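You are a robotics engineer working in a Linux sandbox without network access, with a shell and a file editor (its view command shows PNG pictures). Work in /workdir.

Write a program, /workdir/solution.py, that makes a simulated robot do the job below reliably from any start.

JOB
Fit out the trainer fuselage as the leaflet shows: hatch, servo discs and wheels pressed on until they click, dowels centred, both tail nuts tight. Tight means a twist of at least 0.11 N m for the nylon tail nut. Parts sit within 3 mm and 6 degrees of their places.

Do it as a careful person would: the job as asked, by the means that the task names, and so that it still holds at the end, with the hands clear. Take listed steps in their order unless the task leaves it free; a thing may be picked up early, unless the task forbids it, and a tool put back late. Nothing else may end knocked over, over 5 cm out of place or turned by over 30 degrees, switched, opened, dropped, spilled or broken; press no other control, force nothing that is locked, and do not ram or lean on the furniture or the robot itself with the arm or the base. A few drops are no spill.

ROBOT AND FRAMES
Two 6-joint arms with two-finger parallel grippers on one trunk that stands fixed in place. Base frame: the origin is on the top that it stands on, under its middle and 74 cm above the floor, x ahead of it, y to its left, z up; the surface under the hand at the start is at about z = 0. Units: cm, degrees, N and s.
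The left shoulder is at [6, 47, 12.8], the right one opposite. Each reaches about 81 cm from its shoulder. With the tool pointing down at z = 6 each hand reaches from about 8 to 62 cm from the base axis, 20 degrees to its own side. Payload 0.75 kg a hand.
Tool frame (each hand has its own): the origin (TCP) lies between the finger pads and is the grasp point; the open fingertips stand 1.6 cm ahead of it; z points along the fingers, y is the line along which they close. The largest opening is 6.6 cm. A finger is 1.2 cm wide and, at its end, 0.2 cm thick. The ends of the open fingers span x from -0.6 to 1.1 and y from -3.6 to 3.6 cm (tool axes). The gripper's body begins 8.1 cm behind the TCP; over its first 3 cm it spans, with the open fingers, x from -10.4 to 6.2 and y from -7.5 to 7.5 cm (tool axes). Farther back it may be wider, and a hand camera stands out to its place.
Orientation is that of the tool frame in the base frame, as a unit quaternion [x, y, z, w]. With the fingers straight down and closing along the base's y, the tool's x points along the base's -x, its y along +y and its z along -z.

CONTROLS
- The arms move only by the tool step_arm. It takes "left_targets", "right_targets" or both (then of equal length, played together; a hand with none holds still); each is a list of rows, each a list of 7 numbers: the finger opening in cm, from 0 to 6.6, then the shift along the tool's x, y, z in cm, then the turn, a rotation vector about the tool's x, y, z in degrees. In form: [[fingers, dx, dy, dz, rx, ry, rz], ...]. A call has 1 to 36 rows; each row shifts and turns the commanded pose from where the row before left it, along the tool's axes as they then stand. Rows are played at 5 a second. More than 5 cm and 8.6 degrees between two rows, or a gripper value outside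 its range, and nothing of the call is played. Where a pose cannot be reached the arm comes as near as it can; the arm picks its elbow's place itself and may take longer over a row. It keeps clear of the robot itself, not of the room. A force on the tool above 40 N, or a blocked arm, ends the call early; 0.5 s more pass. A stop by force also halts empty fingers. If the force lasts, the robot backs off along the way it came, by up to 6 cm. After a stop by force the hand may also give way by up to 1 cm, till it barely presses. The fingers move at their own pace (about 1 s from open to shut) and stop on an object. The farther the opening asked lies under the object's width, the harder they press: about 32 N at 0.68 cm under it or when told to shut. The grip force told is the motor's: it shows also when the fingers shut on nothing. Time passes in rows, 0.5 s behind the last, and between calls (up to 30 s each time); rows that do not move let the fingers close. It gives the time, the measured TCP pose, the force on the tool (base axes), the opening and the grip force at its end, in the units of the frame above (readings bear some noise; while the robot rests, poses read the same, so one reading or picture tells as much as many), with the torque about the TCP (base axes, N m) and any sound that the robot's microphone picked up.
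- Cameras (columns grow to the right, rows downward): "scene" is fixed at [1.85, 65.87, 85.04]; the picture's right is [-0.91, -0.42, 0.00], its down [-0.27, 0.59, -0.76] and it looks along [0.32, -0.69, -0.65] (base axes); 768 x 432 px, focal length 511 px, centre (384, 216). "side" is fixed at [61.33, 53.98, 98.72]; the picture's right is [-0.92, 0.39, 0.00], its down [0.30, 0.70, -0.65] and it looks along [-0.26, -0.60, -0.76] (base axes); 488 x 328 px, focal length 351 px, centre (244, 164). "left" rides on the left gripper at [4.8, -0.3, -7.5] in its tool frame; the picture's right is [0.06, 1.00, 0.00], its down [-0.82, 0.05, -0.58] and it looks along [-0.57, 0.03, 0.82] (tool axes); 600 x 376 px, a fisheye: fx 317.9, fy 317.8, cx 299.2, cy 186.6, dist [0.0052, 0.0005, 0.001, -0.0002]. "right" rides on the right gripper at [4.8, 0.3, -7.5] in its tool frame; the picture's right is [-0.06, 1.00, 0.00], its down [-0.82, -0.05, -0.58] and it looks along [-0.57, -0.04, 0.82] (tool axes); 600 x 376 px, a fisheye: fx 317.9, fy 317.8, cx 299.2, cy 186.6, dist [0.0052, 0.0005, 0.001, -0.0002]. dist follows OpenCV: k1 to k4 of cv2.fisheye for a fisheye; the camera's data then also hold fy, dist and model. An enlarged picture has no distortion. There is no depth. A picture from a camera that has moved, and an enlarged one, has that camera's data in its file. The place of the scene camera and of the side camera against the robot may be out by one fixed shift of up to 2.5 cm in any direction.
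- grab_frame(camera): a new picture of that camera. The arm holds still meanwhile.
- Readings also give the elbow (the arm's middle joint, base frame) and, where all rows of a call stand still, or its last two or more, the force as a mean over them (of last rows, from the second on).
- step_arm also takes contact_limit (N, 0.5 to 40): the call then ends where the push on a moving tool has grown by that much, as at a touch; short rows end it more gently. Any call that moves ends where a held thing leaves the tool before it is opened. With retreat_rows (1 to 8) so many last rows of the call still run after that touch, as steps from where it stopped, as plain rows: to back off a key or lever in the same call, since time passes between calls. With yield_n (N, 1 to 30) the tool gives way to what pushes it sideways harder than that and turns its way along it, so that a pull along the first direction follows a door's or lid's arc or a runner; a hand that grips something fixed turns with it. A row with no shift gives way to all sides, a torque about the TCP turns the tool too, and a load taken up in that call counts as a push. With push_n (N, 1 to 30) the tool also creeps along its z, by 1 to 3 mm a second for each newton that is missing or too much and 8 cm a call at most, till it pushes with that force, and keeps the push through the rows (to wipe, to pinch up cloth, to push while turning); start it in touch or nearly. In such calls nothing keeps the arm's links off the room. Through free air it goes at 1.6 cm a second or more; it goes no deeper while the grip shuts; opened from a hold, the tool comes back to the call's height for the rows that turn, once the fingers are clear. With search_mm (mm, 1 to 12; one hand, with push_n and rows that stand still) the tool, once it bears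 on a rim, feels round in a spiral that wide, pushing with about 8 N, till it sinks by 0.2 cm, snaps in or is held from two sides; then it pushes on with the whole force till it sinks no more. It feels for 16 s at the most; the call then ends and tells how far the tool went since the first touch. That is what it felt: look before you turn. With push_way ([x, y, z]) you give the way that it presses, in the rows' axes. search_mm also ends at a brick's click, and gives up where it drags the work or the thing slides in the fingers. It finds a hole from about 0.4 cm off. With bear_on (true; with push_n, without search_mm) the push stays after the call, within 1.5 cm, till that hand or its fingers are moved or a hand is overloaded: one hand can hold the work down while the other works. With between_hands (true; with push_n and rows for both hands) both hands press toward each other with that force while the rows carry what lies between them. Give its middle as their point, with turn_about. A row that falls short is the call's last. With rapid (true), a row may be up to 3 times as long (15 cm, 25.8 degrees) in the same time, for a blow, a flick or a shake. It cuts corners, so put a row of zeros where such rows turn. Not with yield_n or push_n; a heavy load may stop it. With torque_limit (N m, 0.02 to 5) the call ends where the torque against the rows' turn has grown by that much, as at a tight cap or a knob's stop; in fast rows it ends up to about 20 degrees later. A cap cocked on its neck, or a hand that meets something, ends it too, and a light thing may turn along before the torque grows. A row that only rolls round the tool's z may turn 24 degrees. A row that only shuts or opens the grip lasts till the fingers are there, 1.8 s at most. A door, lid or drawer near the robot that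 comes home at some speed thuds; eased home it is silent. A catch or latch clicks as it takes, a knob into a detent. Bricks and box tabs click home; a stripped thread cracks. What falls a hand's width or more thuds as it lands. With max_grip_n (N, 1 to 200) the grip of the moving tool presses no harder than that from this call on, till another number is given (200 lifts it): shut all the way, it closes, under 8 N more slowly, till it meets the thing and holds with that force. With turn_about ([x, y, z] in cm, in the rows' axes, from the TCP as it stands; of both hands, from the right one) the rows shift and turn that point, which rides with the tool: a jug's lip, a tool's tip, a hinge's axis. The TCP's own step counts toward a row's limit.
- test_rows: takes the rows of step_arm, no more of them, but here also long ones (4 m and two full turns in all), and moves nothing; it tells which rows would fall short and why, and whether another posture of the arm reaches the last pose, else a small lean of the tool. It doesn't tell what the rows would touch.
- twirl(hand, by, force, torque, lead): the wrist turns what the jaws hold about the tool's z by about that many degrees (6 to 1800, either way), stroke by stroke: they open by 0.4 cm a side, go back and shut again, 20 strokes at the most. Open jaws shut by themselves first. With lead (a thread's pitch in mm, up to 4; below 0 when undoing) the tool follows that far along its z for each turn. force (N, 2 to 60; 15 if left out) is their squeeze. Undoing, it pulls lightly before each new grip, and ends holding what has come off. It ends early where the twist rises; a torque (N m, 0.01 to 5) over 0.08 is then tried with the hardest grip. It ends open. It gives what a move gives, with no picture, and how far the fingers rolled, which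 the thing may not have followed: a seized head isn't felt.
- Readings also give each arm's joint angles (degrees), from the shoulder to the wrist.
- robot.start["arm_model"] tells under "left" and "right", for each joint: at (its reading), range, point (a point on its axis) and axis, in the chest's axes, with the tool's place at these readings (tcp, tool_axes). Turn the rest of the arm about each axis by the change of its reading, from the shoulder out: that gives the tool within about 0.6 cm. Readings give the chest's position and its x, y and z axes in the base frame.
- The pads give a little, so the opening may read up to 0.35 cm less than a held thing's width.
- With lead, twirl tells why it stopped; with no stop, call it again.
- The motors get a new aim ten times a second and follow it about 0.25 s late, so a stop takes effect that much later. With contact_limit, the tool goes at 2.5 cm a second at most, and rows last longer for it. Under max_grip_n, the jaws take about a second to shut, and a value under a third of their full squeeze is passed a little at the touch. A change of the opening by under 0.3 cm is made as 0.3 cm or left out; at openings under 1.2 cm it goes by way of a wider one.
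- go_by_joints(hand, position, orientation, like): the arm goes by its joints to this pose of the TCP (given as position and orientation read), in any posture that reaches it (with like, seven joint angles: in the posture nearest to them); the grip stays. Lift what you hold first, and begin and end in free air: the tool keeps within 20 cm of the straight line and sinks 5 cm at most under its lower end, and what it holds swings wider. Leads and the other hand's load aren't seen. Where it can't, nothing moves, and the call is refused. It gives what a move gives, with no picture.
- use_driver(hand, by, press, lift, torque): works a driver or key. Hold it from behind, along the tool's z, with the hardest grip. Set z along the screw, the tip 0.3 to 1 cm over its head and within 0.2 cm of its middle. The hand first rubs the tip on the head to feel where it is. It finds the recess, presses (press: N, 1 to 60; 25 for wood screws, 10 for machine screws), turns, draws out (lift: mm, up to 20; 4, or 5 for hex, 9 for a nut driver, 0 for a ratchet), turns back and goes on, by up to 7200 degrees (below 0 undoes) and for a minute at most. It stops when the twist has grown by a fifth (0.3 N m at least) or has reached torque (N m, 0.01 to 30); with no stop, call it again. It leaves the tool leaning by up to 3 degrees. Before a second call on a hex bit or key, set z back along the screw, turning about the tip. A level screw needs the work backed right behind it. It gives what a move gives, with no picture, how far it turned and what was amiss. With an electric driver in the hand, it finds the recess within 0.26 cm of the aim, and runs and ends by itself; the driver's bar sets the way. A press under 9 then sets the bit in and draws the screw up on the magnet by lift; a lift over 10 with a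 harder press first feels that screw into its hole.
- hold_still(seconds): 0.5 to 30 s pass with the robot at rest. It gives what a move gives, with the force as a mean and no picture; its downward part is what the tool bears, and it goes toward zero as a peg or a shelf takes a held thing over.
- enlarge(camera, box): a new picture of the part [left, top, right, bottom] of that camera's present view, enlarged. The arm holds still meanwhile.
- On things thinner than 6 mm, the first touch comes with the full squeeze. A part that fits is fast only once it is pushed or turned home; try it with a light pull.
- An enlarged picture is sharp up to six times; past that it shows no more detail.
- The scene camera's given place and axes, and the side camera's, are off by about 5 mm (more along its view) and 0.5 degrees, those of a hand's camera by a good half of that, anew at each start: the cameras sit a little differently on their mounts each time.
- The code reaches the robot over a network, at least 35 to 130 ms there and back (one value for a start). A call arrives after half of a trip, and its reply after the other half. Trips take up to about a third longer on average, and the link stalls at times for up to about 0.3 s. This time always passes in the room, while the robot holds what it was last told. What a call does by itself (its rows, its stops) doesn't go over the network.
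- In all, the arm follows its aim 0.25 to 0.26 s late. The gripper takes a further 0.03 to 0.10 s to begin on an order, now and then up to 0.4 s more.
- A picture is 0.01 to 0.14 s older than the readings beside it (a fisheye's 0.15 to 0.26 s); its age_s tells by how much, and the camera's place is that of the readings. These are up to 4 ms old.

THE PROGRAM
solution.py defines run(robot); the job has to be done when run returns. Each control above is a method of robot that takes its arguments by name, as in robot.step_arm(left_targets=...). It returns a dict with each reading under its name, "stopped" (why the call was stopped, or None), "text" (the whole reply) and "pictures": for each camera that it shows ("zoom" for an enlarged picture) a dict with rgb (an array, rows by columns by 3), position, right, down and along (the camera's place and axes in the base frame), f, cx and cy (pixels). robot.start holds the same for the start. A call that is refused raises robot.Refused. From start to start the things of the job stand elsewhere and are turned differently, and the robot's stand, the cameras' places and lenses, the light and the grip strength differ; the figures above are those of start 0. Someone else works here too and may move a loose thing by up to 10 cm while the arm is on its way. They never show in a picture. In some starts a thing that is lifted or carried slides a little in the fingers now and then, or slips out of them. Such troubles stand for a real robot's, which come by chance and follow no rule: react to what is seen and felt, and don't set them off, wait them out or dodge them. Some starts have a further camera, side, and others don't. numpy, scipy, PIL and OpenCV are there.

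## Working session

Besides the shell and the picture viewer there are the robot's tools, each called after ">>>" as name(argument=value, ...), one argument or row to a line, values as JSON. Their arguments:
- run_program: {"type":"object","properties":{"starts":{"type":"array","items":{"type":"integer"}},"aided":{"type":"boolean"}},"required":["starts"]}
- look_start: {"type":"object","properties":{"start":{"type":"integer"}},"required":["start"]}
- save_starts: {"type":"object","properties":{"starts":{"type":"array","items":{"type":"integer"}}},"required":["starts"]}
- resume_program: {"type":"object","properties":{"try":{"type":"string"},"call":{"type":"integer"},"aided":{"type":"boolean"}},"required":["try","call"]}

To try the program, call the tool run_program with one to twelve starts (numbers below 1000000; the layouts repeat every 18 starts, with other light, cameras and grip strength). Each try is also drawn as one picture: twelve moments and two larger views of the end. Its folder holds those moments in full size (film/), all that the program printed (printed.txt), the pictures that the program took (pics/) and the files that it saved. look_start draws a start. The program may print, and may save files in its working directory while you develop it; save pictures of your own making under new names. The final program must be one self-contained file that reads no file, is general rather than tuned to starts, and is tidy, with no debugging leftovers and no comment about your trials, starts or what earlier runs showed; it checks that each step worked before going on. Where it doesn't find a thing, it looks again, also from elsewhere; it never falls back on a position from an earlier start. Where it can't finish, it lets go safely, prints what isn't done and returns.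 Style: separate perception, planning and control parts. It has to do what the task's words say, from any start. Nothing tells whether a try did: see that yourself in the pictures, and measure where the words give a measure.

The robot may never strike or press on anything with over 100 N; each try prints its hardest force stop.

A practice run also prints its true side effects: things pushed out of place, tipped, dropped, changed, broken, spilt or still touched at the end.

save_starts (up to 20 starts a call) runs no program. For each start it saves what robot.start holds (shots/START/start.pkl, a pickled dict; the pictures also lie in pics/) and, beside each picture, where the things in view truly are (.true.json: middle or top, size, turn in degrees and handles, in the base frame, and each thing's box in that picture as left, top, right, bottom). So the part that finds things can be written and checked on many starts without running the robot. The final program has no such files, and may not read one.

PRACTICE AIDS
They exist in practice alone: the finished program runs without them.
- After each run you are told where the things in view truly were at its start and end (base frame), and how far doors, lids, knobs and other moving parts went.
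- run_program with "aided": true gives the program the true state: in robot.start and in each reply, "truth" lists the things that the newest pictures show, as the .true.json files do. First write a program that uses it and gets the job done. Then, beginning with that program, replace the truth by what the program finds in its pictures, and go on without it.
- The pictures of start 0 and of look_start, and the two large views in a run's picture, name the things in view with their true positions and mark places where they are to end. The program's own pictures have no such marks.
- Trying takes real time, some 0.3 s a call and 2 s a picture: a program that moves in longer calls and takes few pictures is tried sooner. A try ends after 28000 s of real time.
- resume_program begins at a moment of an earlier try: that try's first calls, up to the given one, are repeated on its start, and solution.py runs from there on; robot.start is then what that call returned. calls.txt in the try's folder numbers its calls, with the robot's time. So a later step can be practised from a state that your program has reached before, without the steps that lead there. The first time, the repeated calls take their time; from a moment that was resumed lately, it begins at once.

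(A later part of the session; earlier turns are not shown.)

```bash
cd /workdir && cat src/60_hand.py src/70_job.py
```

```text
# ======================================================================================================
# CONTROL: one arm. Its soft joints sag, and trail their aims by an amount that depends on the way they last went.
# ======================================================================================================
def signs(values):
    return np.where(values > 0, 1, -1)


class Hand:
    SOFTNESS = np.array([0.68, 0.26, 0.24, 1.1, 0.45, 2.8])  # degrees for a newton metre

    def __init__(self, robot, calibration, side):
        self.robot, self.calibration, self.side, self.arm = robot, calibration, side, calibration.arms[side]
        self.ways, self.bias, self.fingers = np.zeros(6), np.zeros(6), MAX_OPENING
        self.load, self.hold, self.sounds = None, None, ""
        self.read(robot.start)
        self.send(self.joints)

    def read(self, reply):
        self.reply, self.joints = reply, self.arm.solve(read_pose(reply, self.side))
        self.opening = reply[self.side + "_gripper_width"]
        self.sounds += str(reply.get("heard") or "")

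    @property
    def tool(self):
        return self.calibration.tool(self.side, self.joints)

    def balls(self, opening=None):
        fingers = hand_balls(self.opening if opening is None else opening)
        return np.vstack([fingers, moved_balls(self.hold, SKINS[self.load.kind])]) if self.load else fingers

    def lag(self, joints, ways):
        upper, fore, hand = np.sin(np.radians([joints[1] + self.arm.bend, joints[1] + joints[2], joints[1] + joints[2] + joints[4]]))
        sag = np.array([0, 0.8 * upper + 0.65 * fore + 0.15 * hand, 0.52 * fore + 0.35 * hand, 0, 0.2 * hand, 0])
        return sag + self.bias - ways * np.array([0.34, 0.17 + 0.47 * abs(sag[1]), 0.45, 0.15, 0.15, 0.2])

    def send(self, joints):
        """Has the joints go straight to these readings, which is the most exact way to make a short move."""
        self.command = self.arm.tool(joints - self.lag(joints, self.ways))
        self.read(self.robot.go_by_joints(hand=self.side, position=self.command[:3, 3].tolist(), like=self.reply[self.side + "_joint angles"],
                                          orientation=Rotation.from_matrix(self.command[:3, :3]).as_quat().tolist()))
        if self.reply["stopped"]:
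            self.command = read_pose(self.reply, self.side)
            raise Trouble("the arm was stopped on its way")

    def play(self, poses, **options):
        """Sends poses (as the robot reads them) in rows; tells whether all of them were played."""
        rows = []
        for goal in poses:
            start = self.command
            count = int(max(np.linalg.norm(goal[:3, 3] - start[:3, 3]) / 4.8, angle_between(start, goal) / 8.3)) + 1
            for n in range(1, count + 1):
                step, self.command = inverse(self.command) @ blend(start, goal, n / count), blend(start, goal, n / count)
                rows.append([float(v) for v in (self.fingers, *step[:3, 3], *np.degrees(turn_vector(step)))])
        for first in range(0, len(rows), 36):
            self.read(self.robot.step_arm(**{self.side + "_targets": rows[first:first + 36]}, **options))
            if self.reply["stopped"] or "out of reach" in self.reply["text"]:
                self.command = read_pose(self.reply, self.side)
                return False
        return True

    def follow(self, path, **options):
        """Has the joints themselves follow a path of readings, and come to rest."""
        poses = []
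        for before, after in zip(path, path[1:]):
            self.ways = np.where(np.abs(after - before) > 0.02, signs(after - before), self.ways)
            poses.append(self.arm.tool(after - self.lag(after, self.ways)))
        return self.play(poses + poses[-1:], **options)

    def travel(self, corners):
        """Goes by way of corners in joint space, slowly near both ends."""
        marks = np.r_[0, np.cumsum([self.arm.sweep(*pair) for pair in zip(corners, corners[1:])])]
        stops = [0.0]
        while stops[-1] < marks[-1]:
            stops.append(stops[-1] + min(3.6, 1.2 + 0.5 * stops[-1], 0.7 + 0.35 * (marks[-1] - stops[-1])))
        stops = np.array(stops) * marks[-1] / max(stops[-1], 1e-9)
        if len(stops) > 1 and not self.follow(np.array([np.interp(stops, marks, joint) for joint in np.transpose(corners)]).T):
            raise Trouble("the arm was stopped on its way")

    def line(self, start, goal, step):
        count = int(max(np.linalg.norm(goal[:3, 3] - start[:3, 3]), angle_between(start, goal) / 4) / step) + 1
        path = self.calibration.joints(self.side, np.array([blend(start, goal, n / count) for n in range(count + 1)]))
        if np.isnan(path).any():
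            raise Trouble("out of reach")
        return path

    def slide(self, goal, step=1.0):
        """Moves the tool in a straight line through free air."""
        if not self.follow(self.line(self.tool, goal, step)):
            raise Trouble("the arm was stopped on its way")

    def stroke(self, start, goal, step=0.4, **options):
        """Goes on from where the tool has homed in, perhaps into touch."""
        return self.follow(self.line(start, goal, step), **options)

    def miss(self, goal, point):
        return apply(self.tool, point) - apply(goal, point)

    def creep(self, goal, way, before, trust=0.5):
        """One step of an approach along `way` on which each joint keeps turning one way; `trust` is how much of the
        step's error is put down to the joints' lag. With none, the joints take up their places for the approach."""
        near, end, onward = self.calibration.joints(self.side, np.array([pose(d * way) @ goal for d in (-before, 0, 1)]))
        ways, start = signs(onward - end), self.joints
        aim = near if before < 0.3 else end - ways * np.maximum(ways * (end - near), 0.4 * before)
        if np.isnan(aim + onward).any():
            raise Trouble("out of reach")
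        self.ways = ways if trust or before < 0.3 else signs(aim - start)
        self.send(aim)
        if before > 0:
            told = (self.ways * (self.joints - start) > 0.08) | (self.ways * (aim - self.joints) > 0)
            self.bias = np.clip(self.bias + (trust or 0.7) * told * (self.joints - aim), -1.5, 1.5)

    def push(self, goal, point, forces):
        """Aims so far beyond a pose that the tool, held there at one of its points, pushes with these forces in turn."""
        joints, turn = self.calibration.joints(self.side, goal), self.calibration.fuselage[:3, :3]
        forces, at = np.asarray(forces) @ turn.T, apply(self.arm.tool(joints), point)
        torques = np.c_[forces, np.cross(at, forces)] @ np.degrees(self.arm.twists(joints)) / 100
        return self.play([self.arm.tool(joints - self.lag(joints, self.ways) + self.SOFTNESS * torque) for torque in torques])

    def wiggle(self, goal, point, way, force):
        """Pushes along `way` while nudging the tool round and round, so that friction does not keep it from giving way."""
        first = unit(np.cross(way, [1, 0, 0]))
        turns, sizes = np.radians(np.arange(11) * 72), np.array([0, 2, 4, 4, 4, 4, 4, 3, 1.5, 0, 0])
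        nudges = sizes[:, None] * (np.outer(np.cos(turns), first) + np.outer(np.sin(turns), np.cross(way, first)))
        self.ways = np.zeros(6)
        return self.push(goal, point, np.outer(np.minimum(1, 0.4 + 0.2 * np.arange(11)), force * way) + nudges)

    def set_fingers(self, opening):
        self.fingers = float(np.clip(opening, 0, MAX_OPENING))
        self.play([self.command])


# ======================================================================================================
# THE JOB
# ======================================================================================================
WIDE, CLOSE = [95, 0, 505, 10], [100, 0, 500, 200]
FUSELAGE_VIEWS = [("right", (-25, 2, 10)), ("right", (-50, 0, 10)), ("left", (-6, 2, 10))]
TABLE_VIEWS = [(14, -9), (15, 12), (14, 27), (-6, 22), (-26, 22), (-46, 21), (-65, 14), (-66, -2)]


class Job:
    def __init__(self, robot):
        self.robot, self.calibration, self.scene = robot, Calibration(robot.start), Scene()
        self.planner = Planner(self.calibration, self.scene)
        self.hands = {side: Hand(robot, self.calibration, side) for side in SIDES}

    # ---- moving and looking
    def go(self, hand, joints, opening=None):
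        hand.fingers = hand.fingers if opening is None else opening
        balls = hand.balls() if opening is None else np.vstack([hand.balls(), hand.balls(opening)])
        hand.travel(self.planner.route(hand.side, hand.joints, joints, balls, hand.load))

    def move(self, hand, tool, opening=None):
        """Takes a tool to a pose, after sending the other arm home."""
        for other in self.hands.values():
            if other is not hand and np.abs(other.joints - PARKED[other.side]).max() > 5:
                self.go(other, PARKED[other.side])
        joints = self.calibration.joints(hand.side, tool)
        if np.isnan(joints).any():
            raise Trouble("out of reach")
        self.go(hand, joints, opening)

    def look(self, hand, box):
        return Sight(self.calibration, hand.side, self.robot.enlarge(camera=hand.side, box=box)["pictures"]["zoom"], hand.opening)

    def look_at(self, point, sides=SIDES, distance=38):
        side, tool = self.planner.view(np.array(point, float), distance, sides)
        self.move(self.hands[side], tool, MAX_OPENING)
        return self.look(self.hands[side], WIDE)

    # ---- finding things
    def survey(self):
        picture = Picture(self.robot.start["pictures"]["scene"])
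        colouring = Colouring(picture, inverse(self.calibration.fuselage) @ picture.camera)
        self.calibration.move_fuselage(notice_fuselage(colouring, (24, 15, 20)))
        sights = []
        for side, point in FUSELAGE_VIEWS:
            sight = self.look_at(point, [side], 34)
            sight.fix_on_fingers()
            if not sights:
                self.calibration.move_fuselage(notice_fuselage(sight.colouring(), (9, 6, 4), sight.hand()))
            if not sight.fix_on_fuselage():
                raise Trouble("the fuselage was not found")
            sights.append(sight)
        sights = []
        for x, y in TABLE_VIEWS:
            sights.append(self.look_at((x, y, 0), ["left" if x > -15 else "right"]))
            sights[-1].fix_on_fuselage()
        for thing in self.scene.adopt([thing for sight in sights for thing in sight.candidates(KIT)]):
            self.scene.stands += placed(thing.kind.stand, thing.pose)

    def update_from(self, sight):
        """Forgets the loose things that a picture should show and doesn't, and takes in the missing ones that it shows."""
        sight.fix_on_fuselage(self.scene.solids())
        for thing in list(self.scene.loose):
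            if sight.shows(thing):
                seen = sight.measure(thing, thing.leeway(0.2, 2), self.scene.solids(thing))
                if seen.quality < 0.5:
                    self.scene.loose.remove(thing)
        self.scene.adopt(sight.candidates([kind for kind in KIT if self.scene.missing(kind)]))

    def find_again(self, thing):
        """Looks for a thing that has moved: first where it was, then farther and farther from there."""
        if thing in self.scene.loose:
            self.scene.loose.remove(thing)
        last = thing.centre[:2]
        for x, y in [last, *sorted(TABLE_VIEWS, key=lambda view: np.linalg.norm(view - last))]:
            self.update_from(self.look_at((x, y, 0)))
            if not self.scene.missing(thing.kind):
                return

    # ---- picking up
    def pick(self, plan):
        hand, thing, grip = self.hands[plan.side], plan.thing, plan.grip
        back = approach_distance(thing.kind, grip)
        self.move(hand, plan.pick(back), grip.open)
        thing.pose = plan.lying
        seen = self.look(hand, CLOSE).measure(thing, thing.leeway(0.4, 4), self.scene.solids(thing))
        if seen.quality < 0.6:
            raise Trouble("it is not where it was")
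        thing.pose = plan.lying = seen.pose
        way = plan.pick()[:3, 2]
        for before, trust in ((1.5, 0), (0.8, 1), (0.2, 0.7)):
            hand.creep(plan.pick(back - 2.2), way, before, trust)
        if back > 4:
            hand.stroke(plan.pick(back - 2), plan.pick(1.2), 0.7)
        hand.creep(plan.pick(0.6), way, 0.05, 0.6)
        hand.creep(plan.pick(), way, 0)
        hand.set_fingers(0)
        print(thing.kind.name, "grip miss", hand.miss(plan.pick(), (0.3, 0, 1.6)), "width", hand.opening - grip.width)
        if abs(hand.opening - grip.width + 0.15) > 0.4:
            raise Trouble("the fingers missed it")
        hand.load, hand.hold = thing, inverse(hand.tool) @ thing.pose
        hand.slide(shift(z=2.5) @ hand.tool)

    # ---- putting in
    def take_bearings(self, hand):
        """Measures how the load sits in the fingers, and where the hand is."""
        sight, kind, others = self.look(hand, CLOSE), hand.load.kind, self.scene.solids(hand.load)
        tip = shift(0.3, 0, 1.2)
        slid, held = (sight.measure_held(kind, hand.hold, covariance, others)
                      for covariance in (doubt([0.5, 0.1, 0.5], [2.5, 8, 2.5], tip), doubt(0.15, 2.5, tip)))
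        held = slid if slid.quality > held.quality + 0.06 else held
        if held.quality < 0.5:
            raise Trouble("it is not in the hand as it was")
        hand.hold, sight.carried = held.pose, placed(kind.solids, held.pose)
        sight.fix_on_fuselage(others)

    def enter(self, hand, plan, gate):
        """Finds the way through a gate; gives the offset at which it was found."""
        seat, aims, way = plan.seat, Aims(plan.seat, gate), plan.seat.way
        entry, tip = seat.before(gate.before) @ plan.seated, apply(inverse(plan.seated) @ seat.pose, gate.points.mean(0))
        tool = lambda: offset @ entry @ inverse(hand.hold)
        miss = lambda: hand.miss(tool(), apply(hand.hold, tip))
        for attempt in range(8):
            offset, hand.sounds = aims.best(), ""
            for _ in range(3):
                for before, trust in ((1.6, 0), (1.1, 1), (0.65, 0.7)):
                    hand.creep(tool(), way, before, trust)
                self.take_bearings(hand)
                hand.creep(tool(), way, 0.25)
                if np.linalg.norm(np.cross(miss(), way)) < 0.8 * gate.capture:
                    break
            hand.creep(tool(), way, -0.15)
            tried = hand.tool @ hand.hold @ inverse(entry)
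            print(seat.name, "try", attempt, "offset", apply(offset @ entry, tip) - apply(entry, tip), "miss", miss())
            if gate.before < 0.6:
                if not seat.clicks or self.press(hand, seat.before(-gate.before) @ tool(), apply(hand.hold, tip), way, (10, 18, 26)):
                    return offset
            else:
                hand.creep(tool(), way, -0.55)
                if miss() @ way < 0.4:
                    hand.wiggle(seat.before(-miss() @ way) @ tool(), apply(hand.hold, tip), way, 7)
                    hand.creep(tool(), way, -0.7)
                    if miss() @ way > 0.45:
                        self.take_bearings(hand)
                    print("wiggled", miss())
                if miss() @ way > 0.4:
                    return offset
            aims.rule_out(tried)
        raise Trouble("it does not go in")

    @staticmethod
    def press(hand, goal, point, way, forces):
        """Pushes harder and harder till a click is heard, and lets up again."""
        for force in forces:
            if "snap" not in hand.sounds and "click" not in hand.sounds:
                hand.wiggle(goal, point, way, force)
                print("press", force, hand.miss(goal, point), angle_between(hand.tool, goal), hand.reply[hand.side + "_force"], hand.sounds)
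        hand.push(goal, point, np.outer([6, 0, 0], way))
        return "snap" in hand.sounds or "click" in hand.sounds

    def insert(self, hand, plan):
        seat, offset = plan.seat, np.eye(4)
        tool = lambda before: offset @ seat.before(before) @ plan.seated @ inverse(hand.hold)
        short = lambda: -hand.miss(tool(0), hand.hold[:3, 3]) @ seat.way
        self.move(hand, tool(seat.clear))
        self.take_bearings(hand)
        for gate, onward in zip(seat.gates, [gate.before + 1.8 for gate in seat.gates[1:]] + [0]):
            offset = self.enter(hand, plan, gate)
            for _ in range(8):
                now = short()
                if now < onward + 0.15 or gate.before < 0.6:
                    break
                goal = max(now - 1.5, onward - 0.05)
                hand.stroke(tool(now), tool(goal))
                if short() > goal + 0.3:
                    hand.wiggle(tool(short()), hand.hold[:3, 3], seat.way, 7)
                    print("stuck", now, goal, short())
                if short() > now - 0.1:
                    break
        print(seat.name, "short", short(), hand.sounds)
        if seat.clicks and seat.depth > 1:
            self.press(hand, tool(0), hand.hold[:3, 3], seat.way, (10, 18, 26))
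        self.let_go(hand, plan)

    def let_go(self, hand, plan):
        thing, seat = hand.load, plan.seat
        thing.pose = hand.tool @ hand.hold
        hand.set_fingers(plan.grip.loose)
        hand.load = None
        hand.slide(hand.tool @ shift(z=-approach_distance(seat.kind, plan.grip)))
        sight = self.look(hand, CLOSE)
        sight.fix_on_fuselage(self.scene.solids())
        seen = sight.measure(thing, doubt(0.2, 2.5, pose(thing.centre)), self.scene.solids(thing))
        thing.pose = seen.pose
        print(seat.name, "seen", seen.quality, seen.pose[:3, 3] - seat.pose[:3, 3], lean(seen.pose), heading(seen.pose))

    def fit_part(self, seat):
        for _ in range(4):
            plan = self.planner.choose([thing for thing in self.scene.loose if thing.kind is seat.kind], seat)
            try:
                self.pick(plan)
            except Trouble as trouble:
                print(seat.name, trouble)
                self.find_again(plan.thing)
                continue
            self.insert(self.hands[plan.side], plan)
            if plan.seat is seat:
                self.scene.loose.remove(plan.thing)
                self.scene.fitted.append(plan.thing)
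                return


def run(robot):
    job = Job(robot)
    job.survey()
    for seat in SEATS:
        job.fit_part(seat)
```

>>> run_program(
  starts=[2,3,5,13],
  aided=true,
)

```text
start 2: the program ran to its end; ended at 296 s after 178 calls; force stops 0; side effects: none; picture: runs/023_start2/film.png
truly, at the start (base frame, cm): fuel tank middle [33.4, 33.2, 1.9], turned -94.0 degrees; receiver pack middle [21.8, -8.0, 1.4], turned -72.0 degrees; radio receiver middle [29.2, -11.6, 0.9], turned -88.0 degrees; tray servo middle [21.1, -15.1, 2.1], turned -91.0 degrees; tray servo middle [26.7, -32.4, 2.1], turned -85.0 degrees; tray servo middle [21.8, -19.6, 2.1], turned -68.0 degrees; wing dowel middle [24.8, 5.2, 1.9], turned -111.0 degrees; wing dowel middle [23.6, 2.2, 1.9], turned -111.0 degrees; tailplane middle [33.6, -52.2, 2.1], turned -93.0 degrees; tail fin middle [49.5, 24.4, 5.6], turned -80.0 degrees; tank hatch middle [19.3, 16.2, 1.1], turned -106.0 degrees; servo disc middle [30.0, -16.5, 0.5], turned -72.0 degrees; servo disc middle [29.3, -20.9, 0.5], turned -91.0 degrees; servo disc middle [33.7, -31.0, 0.5], turned -97.0 degrees; nylon tail nut middle [15.6, -21.7, 0.6], turned -109.0 degrees; nylon tail nut middle [12.3, -26.0, 0.6], turned -55.0 degrees
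truly, at the end (base frame, cm): fuel tank middle [33.4, 33.2, 1.9], turned -94.0 degrees; receiver pack middle [21.8, -8.0, 1.4], turned -72.0 degrees; radio receiver middle [29.2, -11.6, 0.9], turned -88.0 degrees; tray servo middle [39.0, -12.3, 10.9], turned -90.0 degrees; tray servo middle [39.0, -16.8, 10.9], turned -90.0 degrees; tray servo middle [39.0, -8.0, 10.9], turned -90.0 degrees; wing dowel middle [24.8, 5.2, 1.9], turned -111.0 degrees; wing dowel middle [23.6, 2.2, 1.9], turned -111.0 degrees; tailplane middle [33.6, -52.2, 2.1], turned -93.0 degrees; tail fin middle [49.5, 24.4, 5.6], turned -80.0 degrees; tank hatch middle [19.3, 16.2, 1.1], turned -106.0 degrees; servo disc middle [38.0, -12.3, 13.1], turned -78.0 degrees; servo disc middle [38.0, -8.0, 13.1], turned -75.0 degrees; servo disc middle [38.0, -16.8, 13.1], turned -84.0 degrees; nylon tail nut middle [15.6, -21.7, 0.6], turned -109.0 degrees; nylon tail nut middle [12.3, -26.0, 0.6], turned -55.0 degrees
servo grip miss [-0.11 -0.07 -0.09] width -0.12
servo 1 try 0 offset [0. 0. 0.] miss [-0.   -0.08 -0.09]
wiggled [-0.11  0.08 -1.16]
servo 1 short 0.0 
servo 1 seen 0.89 [ 0.08 -0.04  0.05] 0.77 0.01
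servo disc grip miss [-0.1  -0.2   0.01] width -0.2
servo disc 1 try 0 offset [0. 0. 0.] miss [-0.01 -0.03 -0.11]
press 10 [-0.02  0.    0.26] 0.18 [-1.5, -3.6, 8.2] 
press 18 [-0.02 -0.01  0.12] 0.09 [0.4, -1.1, 17.3] snap
servo disc 1 short 0.16 snap
servo disc 1 seen 0.84 [ 0.04 -0.    0.12] 2.3 90.46
servo grip miss [-0.08 -0.06 -0.1 ] width -0.12
servo 2 try 0 offset [0. 0. 0.] miss [ 0.02  0.05 -0.08]
wiggled [-0.11  0.04 -0.8 ]
servo 2 short 0.19 
servo 2 seen 0.92 [ 0.03 -0.03  0.06] 0.12 -0.09
servo disc grip miss [-0.05 -0.01 -0.03] width -0.16
servo disc 2 try 0 offset [0. 0. 0.] miss [ 0.01 -0.02 -0.1 ]
press 10 [-0.01  0.02  0.26] 0.2 [0.1, -1.3, 10.8] 
press 18 [0.   0.01 0.15] 0.31 [0.5, -0.7, 22.7] snap
servo disc 2 short 0.18 snap
servo disc 2 seen 0.85 [ 0.06 -0.04  0.15] 0.96 89.8
servo grip miss [ 0.01  0.03 -0.09] width -0.12
servo 3 try 0 offset [0. 0. 0.] miss [ 0.   -0.01  0.03]
wiggled [-0.01  0.14 -0.75]
servo 3 short 0.14 
servo 3 seen 0.76 [ 0.07 -0.05  0.1 ] 1.13 -0.01
servo disc grip miss [ 0.23 -0.19  0.11] width -0.16
servo disc 3 try 0 offset [0. 0. 0.] miss [-0.01 -0.13 -0.12]
press 10 [-0.04 -0.06  0.27] 0.44 [0.0, 0.5, 9.2] 
press 18 [ 0.   -0.05  0.14] 0.49 [0.8, 0.9, 19.1] snap
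servo disc 3 short 0.19 snap
servo disc 3 seen 0.8 [-0.01 -0.04  0.1 ] 0.59 -89.92
real 350 cpu 72

start 3: the program ran to its end; ended at 408 s after 166 calls; force stops 0; side effects: none; picture: runs/023_start3/film.png
truly, at the start (base frame, cm): fuel tank middle [21.5, 33.7, 1.9], turned -82.0 degrees; receiver pack middle [22.4, -8.5, 1.4], turned -89.0 degrees; radio receiver middle [29.1, -11.8, 0.9], turned -85.0 degrees; tray servo middle [15.3, -11.1, 2.1], turned -92.0 degrees; tray servo middle [19.1, -23.2, 2.1], turned -103.0 degrees; tray servo middle [21.7, -18.5, 2.1], turned -90.0 degrees; wing dowel middle [22.6, 2.3, 1.9], turned -86.0 degrees; wing dowel middle [22.9, -0.9, 1.9], turned -86.0 degrees; tailplane middle [46.7, -48.3, 2.1], turned -86.0 degrees; tail fin middle [38.2, 37.1, 5.6], turned -56.0 degrees; tank hatch middle [27.6, 16.2, 1.1], turned -91.0 degrees; servo disc middle [21.9, -13.0, 0.5], turned -96.0 degrees; servo disc middle [28.9, -17.7, 0.5], turned -86.0 degrees; servo disc middle [28.6, -29.7, 0.5], turned -107.0 degrees; nylon tail nut middle [8.7, -23.3, 0.6], turned -93.0 degrees; nylon tail nut middle [14.5, -37.9, 0.6], turned -118.0 degrees
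truly, at the end (base frame, cm): fuel tank middle [21.5, 33.7, 1.9], turned -82.0 degrees; receiver pack middle [22.4, -8.5, 1.4], turned -89.0 degrees; radio receiver middle [29.1, -11.8, 0.9], turned -85.0 degrees; tray servo middle [15.3, -11.1, 2.1], turned -92.0 degrees; tray servo middle [19.1, -23.2, 2.1], turned -103.0 degrees; tray servo middle [21.7, -18.5, 2.1], turned -90.0 degrees; wing dowel middle [22.6, 2.3, 1.9], turned -86.0 degrees; wing dowel middle [22.9, -0.9, 1.9], turned -86.0 degrees; tailplane middle [46.7, -48.3, 2.1], turned -86.0 degrees; tail fin middle [38.2, 37.1, 5.6], turned -56.0 degrees; tank hatch middle [27.6, 16.2, 1.1], turned -91.0 degrees; servo disc middle [21.9, -13.0, 0.5], turned -96.0 degrees; servo disc middle [28.9, -17.7, 0.5], turned -86.0 degrees; servo disc middle [28.6, -29.7, 0.5], turned -107.0 degrees; nylon tail nut middle [35.7, -37.8, 14.8], turned -75.0 degrees; nylon tail nut middle [14.5, -37.9, 0.6], turned -118.0 degrees
tail nut grip miss [ 0.08  0.36 -0.06] width -0.19
left tail nut try 0 offset [0. 0. 0.] miss [ 0.01  0.08 -0.27]
stuck 0.69 -0.05 0.26
left tail nut short 0.25 
left tail nut seen 0.85 [0.04 0.04 0.26] 1.17 -1.9
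0 12 10.2 tq -0.07 [4.6, 2.1, 1.3] (15.2, 133.0) 
1 12 11.8 tq -0.14 [3.2, 1.1, 2.0] (15.2, -8.0) 
2 12 10.2 tq -0.09 [1.5, 0.4, 1.8] (15.2, -143.0) 
3 12 11.7 tq -0.09 [-0.5, -0.1, 1.1] (15.2, 82.0) 
4 12 10.8 tq -0.16 [-0.1, -0.4, 3.0] (15.1, -52.0) 
5 12 10.9 tq -0.1 [-1.4, -0.9, 2.7] (15.1, 173.0) 
6 12 11.9 tq -0.14 [-4.4, -1.1, 4.8] (15.1, 38.0) 
7 12 11.3 tq -0.19 [-5.3, -2.8, 2.4] (15.0, -98.0) 
8 12 11.6 tq -0.22 [-4.5, -3.4, 4.4] (15.0, 128.0) 
9 12 11.5 tq -0.2 [-6.9, -5.4, 4.6] (15.0, -4.0) 
10 12 11.2 tq -0.22 [-8.9, -3.3, 5.2] (15.0, -138.0) 
11 12 24.0 tq -0.02 [0.7, -0.2, -0.6] (15.0, -169.0) 
12 12 10.3 tq -0.13 [0.5, -1.5, 1.5] (14.9, 39.0) 
13 12 11.8 tq -0.12 [-3.7, -1.2, 3.1] (14.9, -97.0) 
14 12 11.8 tq -0.17 [-3.7, -3.3, 2.9] (14.9, 127.0) 
15 20 18.1 tq -0.18 [-3.4, -3.4, 4.1] (14.9, -8.0) 
16 20 24.0 tq 0.09 [-0.1, 0.4, 0.7] (14.8, -75.0) 
17 28 24.1 tq 0.13 [-0.6, 0.0, 0.2] (14.8, -76.0) 
18 28 24.4 tq -0.02 [-0.1, -0.7, -0.6] (14.8, -74.0) 
19 200 24.3 tq 0.08 [-1.0, -1.5, -1.0] (14.8, -76.0) 
20 200 24.4 tq 0.02 [1.1, 1.1, -1.6] (14.8, -73.0) 
21 200 23.6 tq 0.1 [0.2, 0.3, 0.7] (14.8, -75.0) 
real 414 cpu 58

start 5: the program ran to its end; ended at 227 s after 164 calls; force stops 0; side effects: none; picture: runs/023_start5/film.png
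truly, at the start (base frame, cm): fuel tank middle [33.4, 28.2, 1.9], turned -104.0 degrees; receiver pack middle [23.6, -14.4, 1.4], turned -74.0 degrees; radio receiver middle [32.0, -6.6, 0.9], turned -90.0 degrees; tray servo middle [26.2, -22.4, 2.1], turned -62.0 degrees; tray servo middle [25.2, -28.9, 2.1], turned -89.0 degrees; tray servo middle [34.9, -39.5, 2.1], turned -116.0 degrees; wing dowel middle [32.4, 0.5, 1.9], turned -90.0 degrees; wing dowel middle [32.5, -2.7, 1.9], turned -90.0 degrees; tailplane middle [28.6, -52.2, 2.1], turned -88.0 degrees; tail fin middle [57.8, 25.6, 5.6], turned -93.0 degrees; tank hatch middle [31.0, 12.9, 1.1], turned -103.0 degrees; servo disc middle [32.7, -19.7, 0.5], turned -78.0 degrees; servo disc middle [34.8, -24.4, 0.5], turned -100.0 degrees; servo disc middle [33.1, -34.3, 0.5], turned -89.0 degrees; nylon tail nut middle [18.8, -34.2, 0.6], turned -85.0 degrees; nylon tail nut middle [22.9, -37.5, 0.6], turned -80.0 degrees
truly, at the end (base frame, cm): fuel tank middle [33.4, 28.2, 1.9], turned -104.0 degrees; receiver pack middle [23.6, -14.4, 1.4], turned -74.0 degrees; radio receiver middle [32.0, -6.6, 0.9], turned -90.0 degrees; tray servo middle [26.2, -22.4, 2.1], turned -62.0 degrees; tray servo middle [25.2, -28.9, 2.1], turned -89.0 degrees; tray servo middle [34.9, -39.5, 2.1], turned -116.0 degrees; wing dowel middle [43.8, -0.9, 12.0], turned -90.0 degrees; wing dowel middle [43.8, -25.1, 12.0], turned -90.0 degrees; tailplane middle [44.4, -43.7, 15.4], turned -85.0 degrees; tail fin middle [57.8, 25.6, 5.6], turned -93.0 degrees; tank hatch middle [31.0, 12.9, 1.1], turned -103.0 degrees; servo disc middle [32.7, -19.7, 0.5], turned -78.0 degrees; servo disc middle [34.8, -24.4, 0.5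], turned -100.0 degrees; servo disc middle [33.1, -34.3, 0.5], turned -89.0 degrees; nylon tail nut middle [18.8, -34.2, 0.6], turned -85.0 degrees; nylon tail nut middle [22.9, -37.5, 0.6], turned -80.0 degrees
dowel grip miss [-0.29  0.04 -0.36] width -0.18
front dowel try 0 offset [0. 0. 0.] miss [ 0.06  0.2  -0.07]
wiggled [ 0.31  0.17 -0.21]
front dowel try 1 offset [-0.05  0.    0.03] miss [0.1  0.06 0.  ]
wiggled [ 0.33  0.06 -0.14]
front dowel try 2 offset [-0.1   0.    0.01] miss [-0.01 -0.2   0.04]
front dowel try 0 offset [0. 0. 0.] miss [-0.02 -0.11  0.05]
front dowel short 0.14 
front dowel seen 0.54 [-0.04  0.06 -0.19] 0.38 -0.14
dowel grip miss [ 0.03 -0.11 -0.01] width -0.15
rear dowel try 0 offset [0. 0. 0.] miss [-0.07 -0.05 -0.16]
wiggled [ 0.12 -0.07 -0.47]
rear dowel try 1 offset [0.01 0.   0.02] miss [ 0.02 -0.15  0.02]
rear dowel try 0 offset [0. 0. 0.] miss [-0.02 -0.1  -0.01]
rear dowel short 0.13 
rear dowel seen 0.61 [ 0.01  0.21 -0.03] 0.16 0.02
tailplane grip miss [ 0.   -0.09 -0.09] width -0.13
tailplane try 0 offset [0. 0. 0.] miss [ 0.01 -0.01 -0.14]
tailplane short 0.01 
tailplane seen 0.6 [-0.99 -0.57 -0.18] 2.71 3.4
real 297 cpu 67

start 13: the program ran to its end; ended at 61 s after 27 calls; force stops 0; side effects: none; picture: runs/023_start13/film.png
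truly, at the start (base frame, cm): fuel tank middle [28.9, 31.2, 1.9], turned -95.0 degrees; receiver pack middle [20.7, -8.5, 1.4], turned -95.0 degrees; radio receiver middle [28.3, -7.8, 0.9], turned -73.0 degrees; tray servo middle [22.7, -14.8, 2.1], turned -85.0 degrees; tray servo middle [17.2, -24.2, 2.1], turned -90.0 degrees; tray servo middle [14.2, -17.3, 2.1], turned -93.0 degrees; wing dowel middle [26.7, 5.4, 1.9], turned -110.0 degrees; wing dowel middle [25.6, 2.4, 1.9], turned -110.0 degrees; tailplane middle [41.3, -49.9, 2.1], turned -122.0 degrees; tail fin middle [55.0, 29.5, 5.6], turned -86.0 degrees; tank hatch middle [12.7, 7.8, 1.1], turned -103.0 degrees; servo disc middle [29.9, -16.5, 0.5], turned -80.0 degrees; servo disc middle [26.1, -23.1, 0.5], turned -64.0 degrees; servo disc middle [28.9, -30.7, 0.5], turned -83.0 degrees; nylon tail nut middle [23.8, -36.2, 0.6], turned -73.0 degrees; nylon tail nut middle [15.2, -27.8, 0.6], turned -71.0 degrees
truly, at the end (base frame, cm): fuel tank middle [28.9, 31.2, 1.9], turned -95.0 degrees; receiver pack middle [20.7, -8.5, 1.4], turned -95.0 degrees; radio receiver middle [28.3, -7.8, 0.9], turned -73.0 degrees; tray servo middle [22.7, -14.8, 2.1], turned -85.0 degrees; tray servo middle [17.2, -24.2, 2.1], turned -90.0 degrees; tray servo middle [14.2, -17.3, 2.1], turned -93.0 degrees; wing dowel middle [26.7, 5.4, 1.9], turned -110.0 degrees; wing dowel middle [25.6, 2.4, 1.9], turned -110.0 degrees; tailplane middle [41.3, -49.9, 2.1], turned -122.0 degrees; tail fin middle [55.0, 29.5, 5.6], turned -86.0 degrees; tank hatch middle [12.7, 7.8, 1.1], turned -103.0 degrees; servo disc middle [29.9, -16.5, 0.5], turned -80.0 degrees; servo disc middle [26.1, -23.1, 0.5], turned -64.0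 degrees; servo disc middle [28.9, -30.7, 0.5], turned -83.0 degrees; nylon tail nut middle [23.8, -36.2, 0.6], turned -73.0 degrees; nylon tail nut middle [15.2, -27.8, 0.6], turned -71.0 degrees
Traceback (most recent call last):
  File "solution.py", line 1807, in run
    globals().get("experiment", _run)(Counted(robot))
    ~~~~~~~~~~~~~~~~~~~~~~~~~~~~~~~~~^^^^^^^^^^^^^^^^
  File "solution.py", line 1840, in experiment
    job.fit_part(SEATS[i])
    ~~~~~~~~~~~~^^^^^^^^^^
  File "solution.py", line 1791, in _checked
    return _fit_part(job, seat)
  File "solution.py", line 1700, in fit_part
    plan = self.planner.choose([thing for thing in self.scene.loose if thing.kind is seat.kind], seat)
  File "solution.py", line 1308, in choose
    raise Trouble("no grip reaches both the part and its place")
<run_path>.Trouble: no grip reaches both the part and its place

real 145 cpu 54
```

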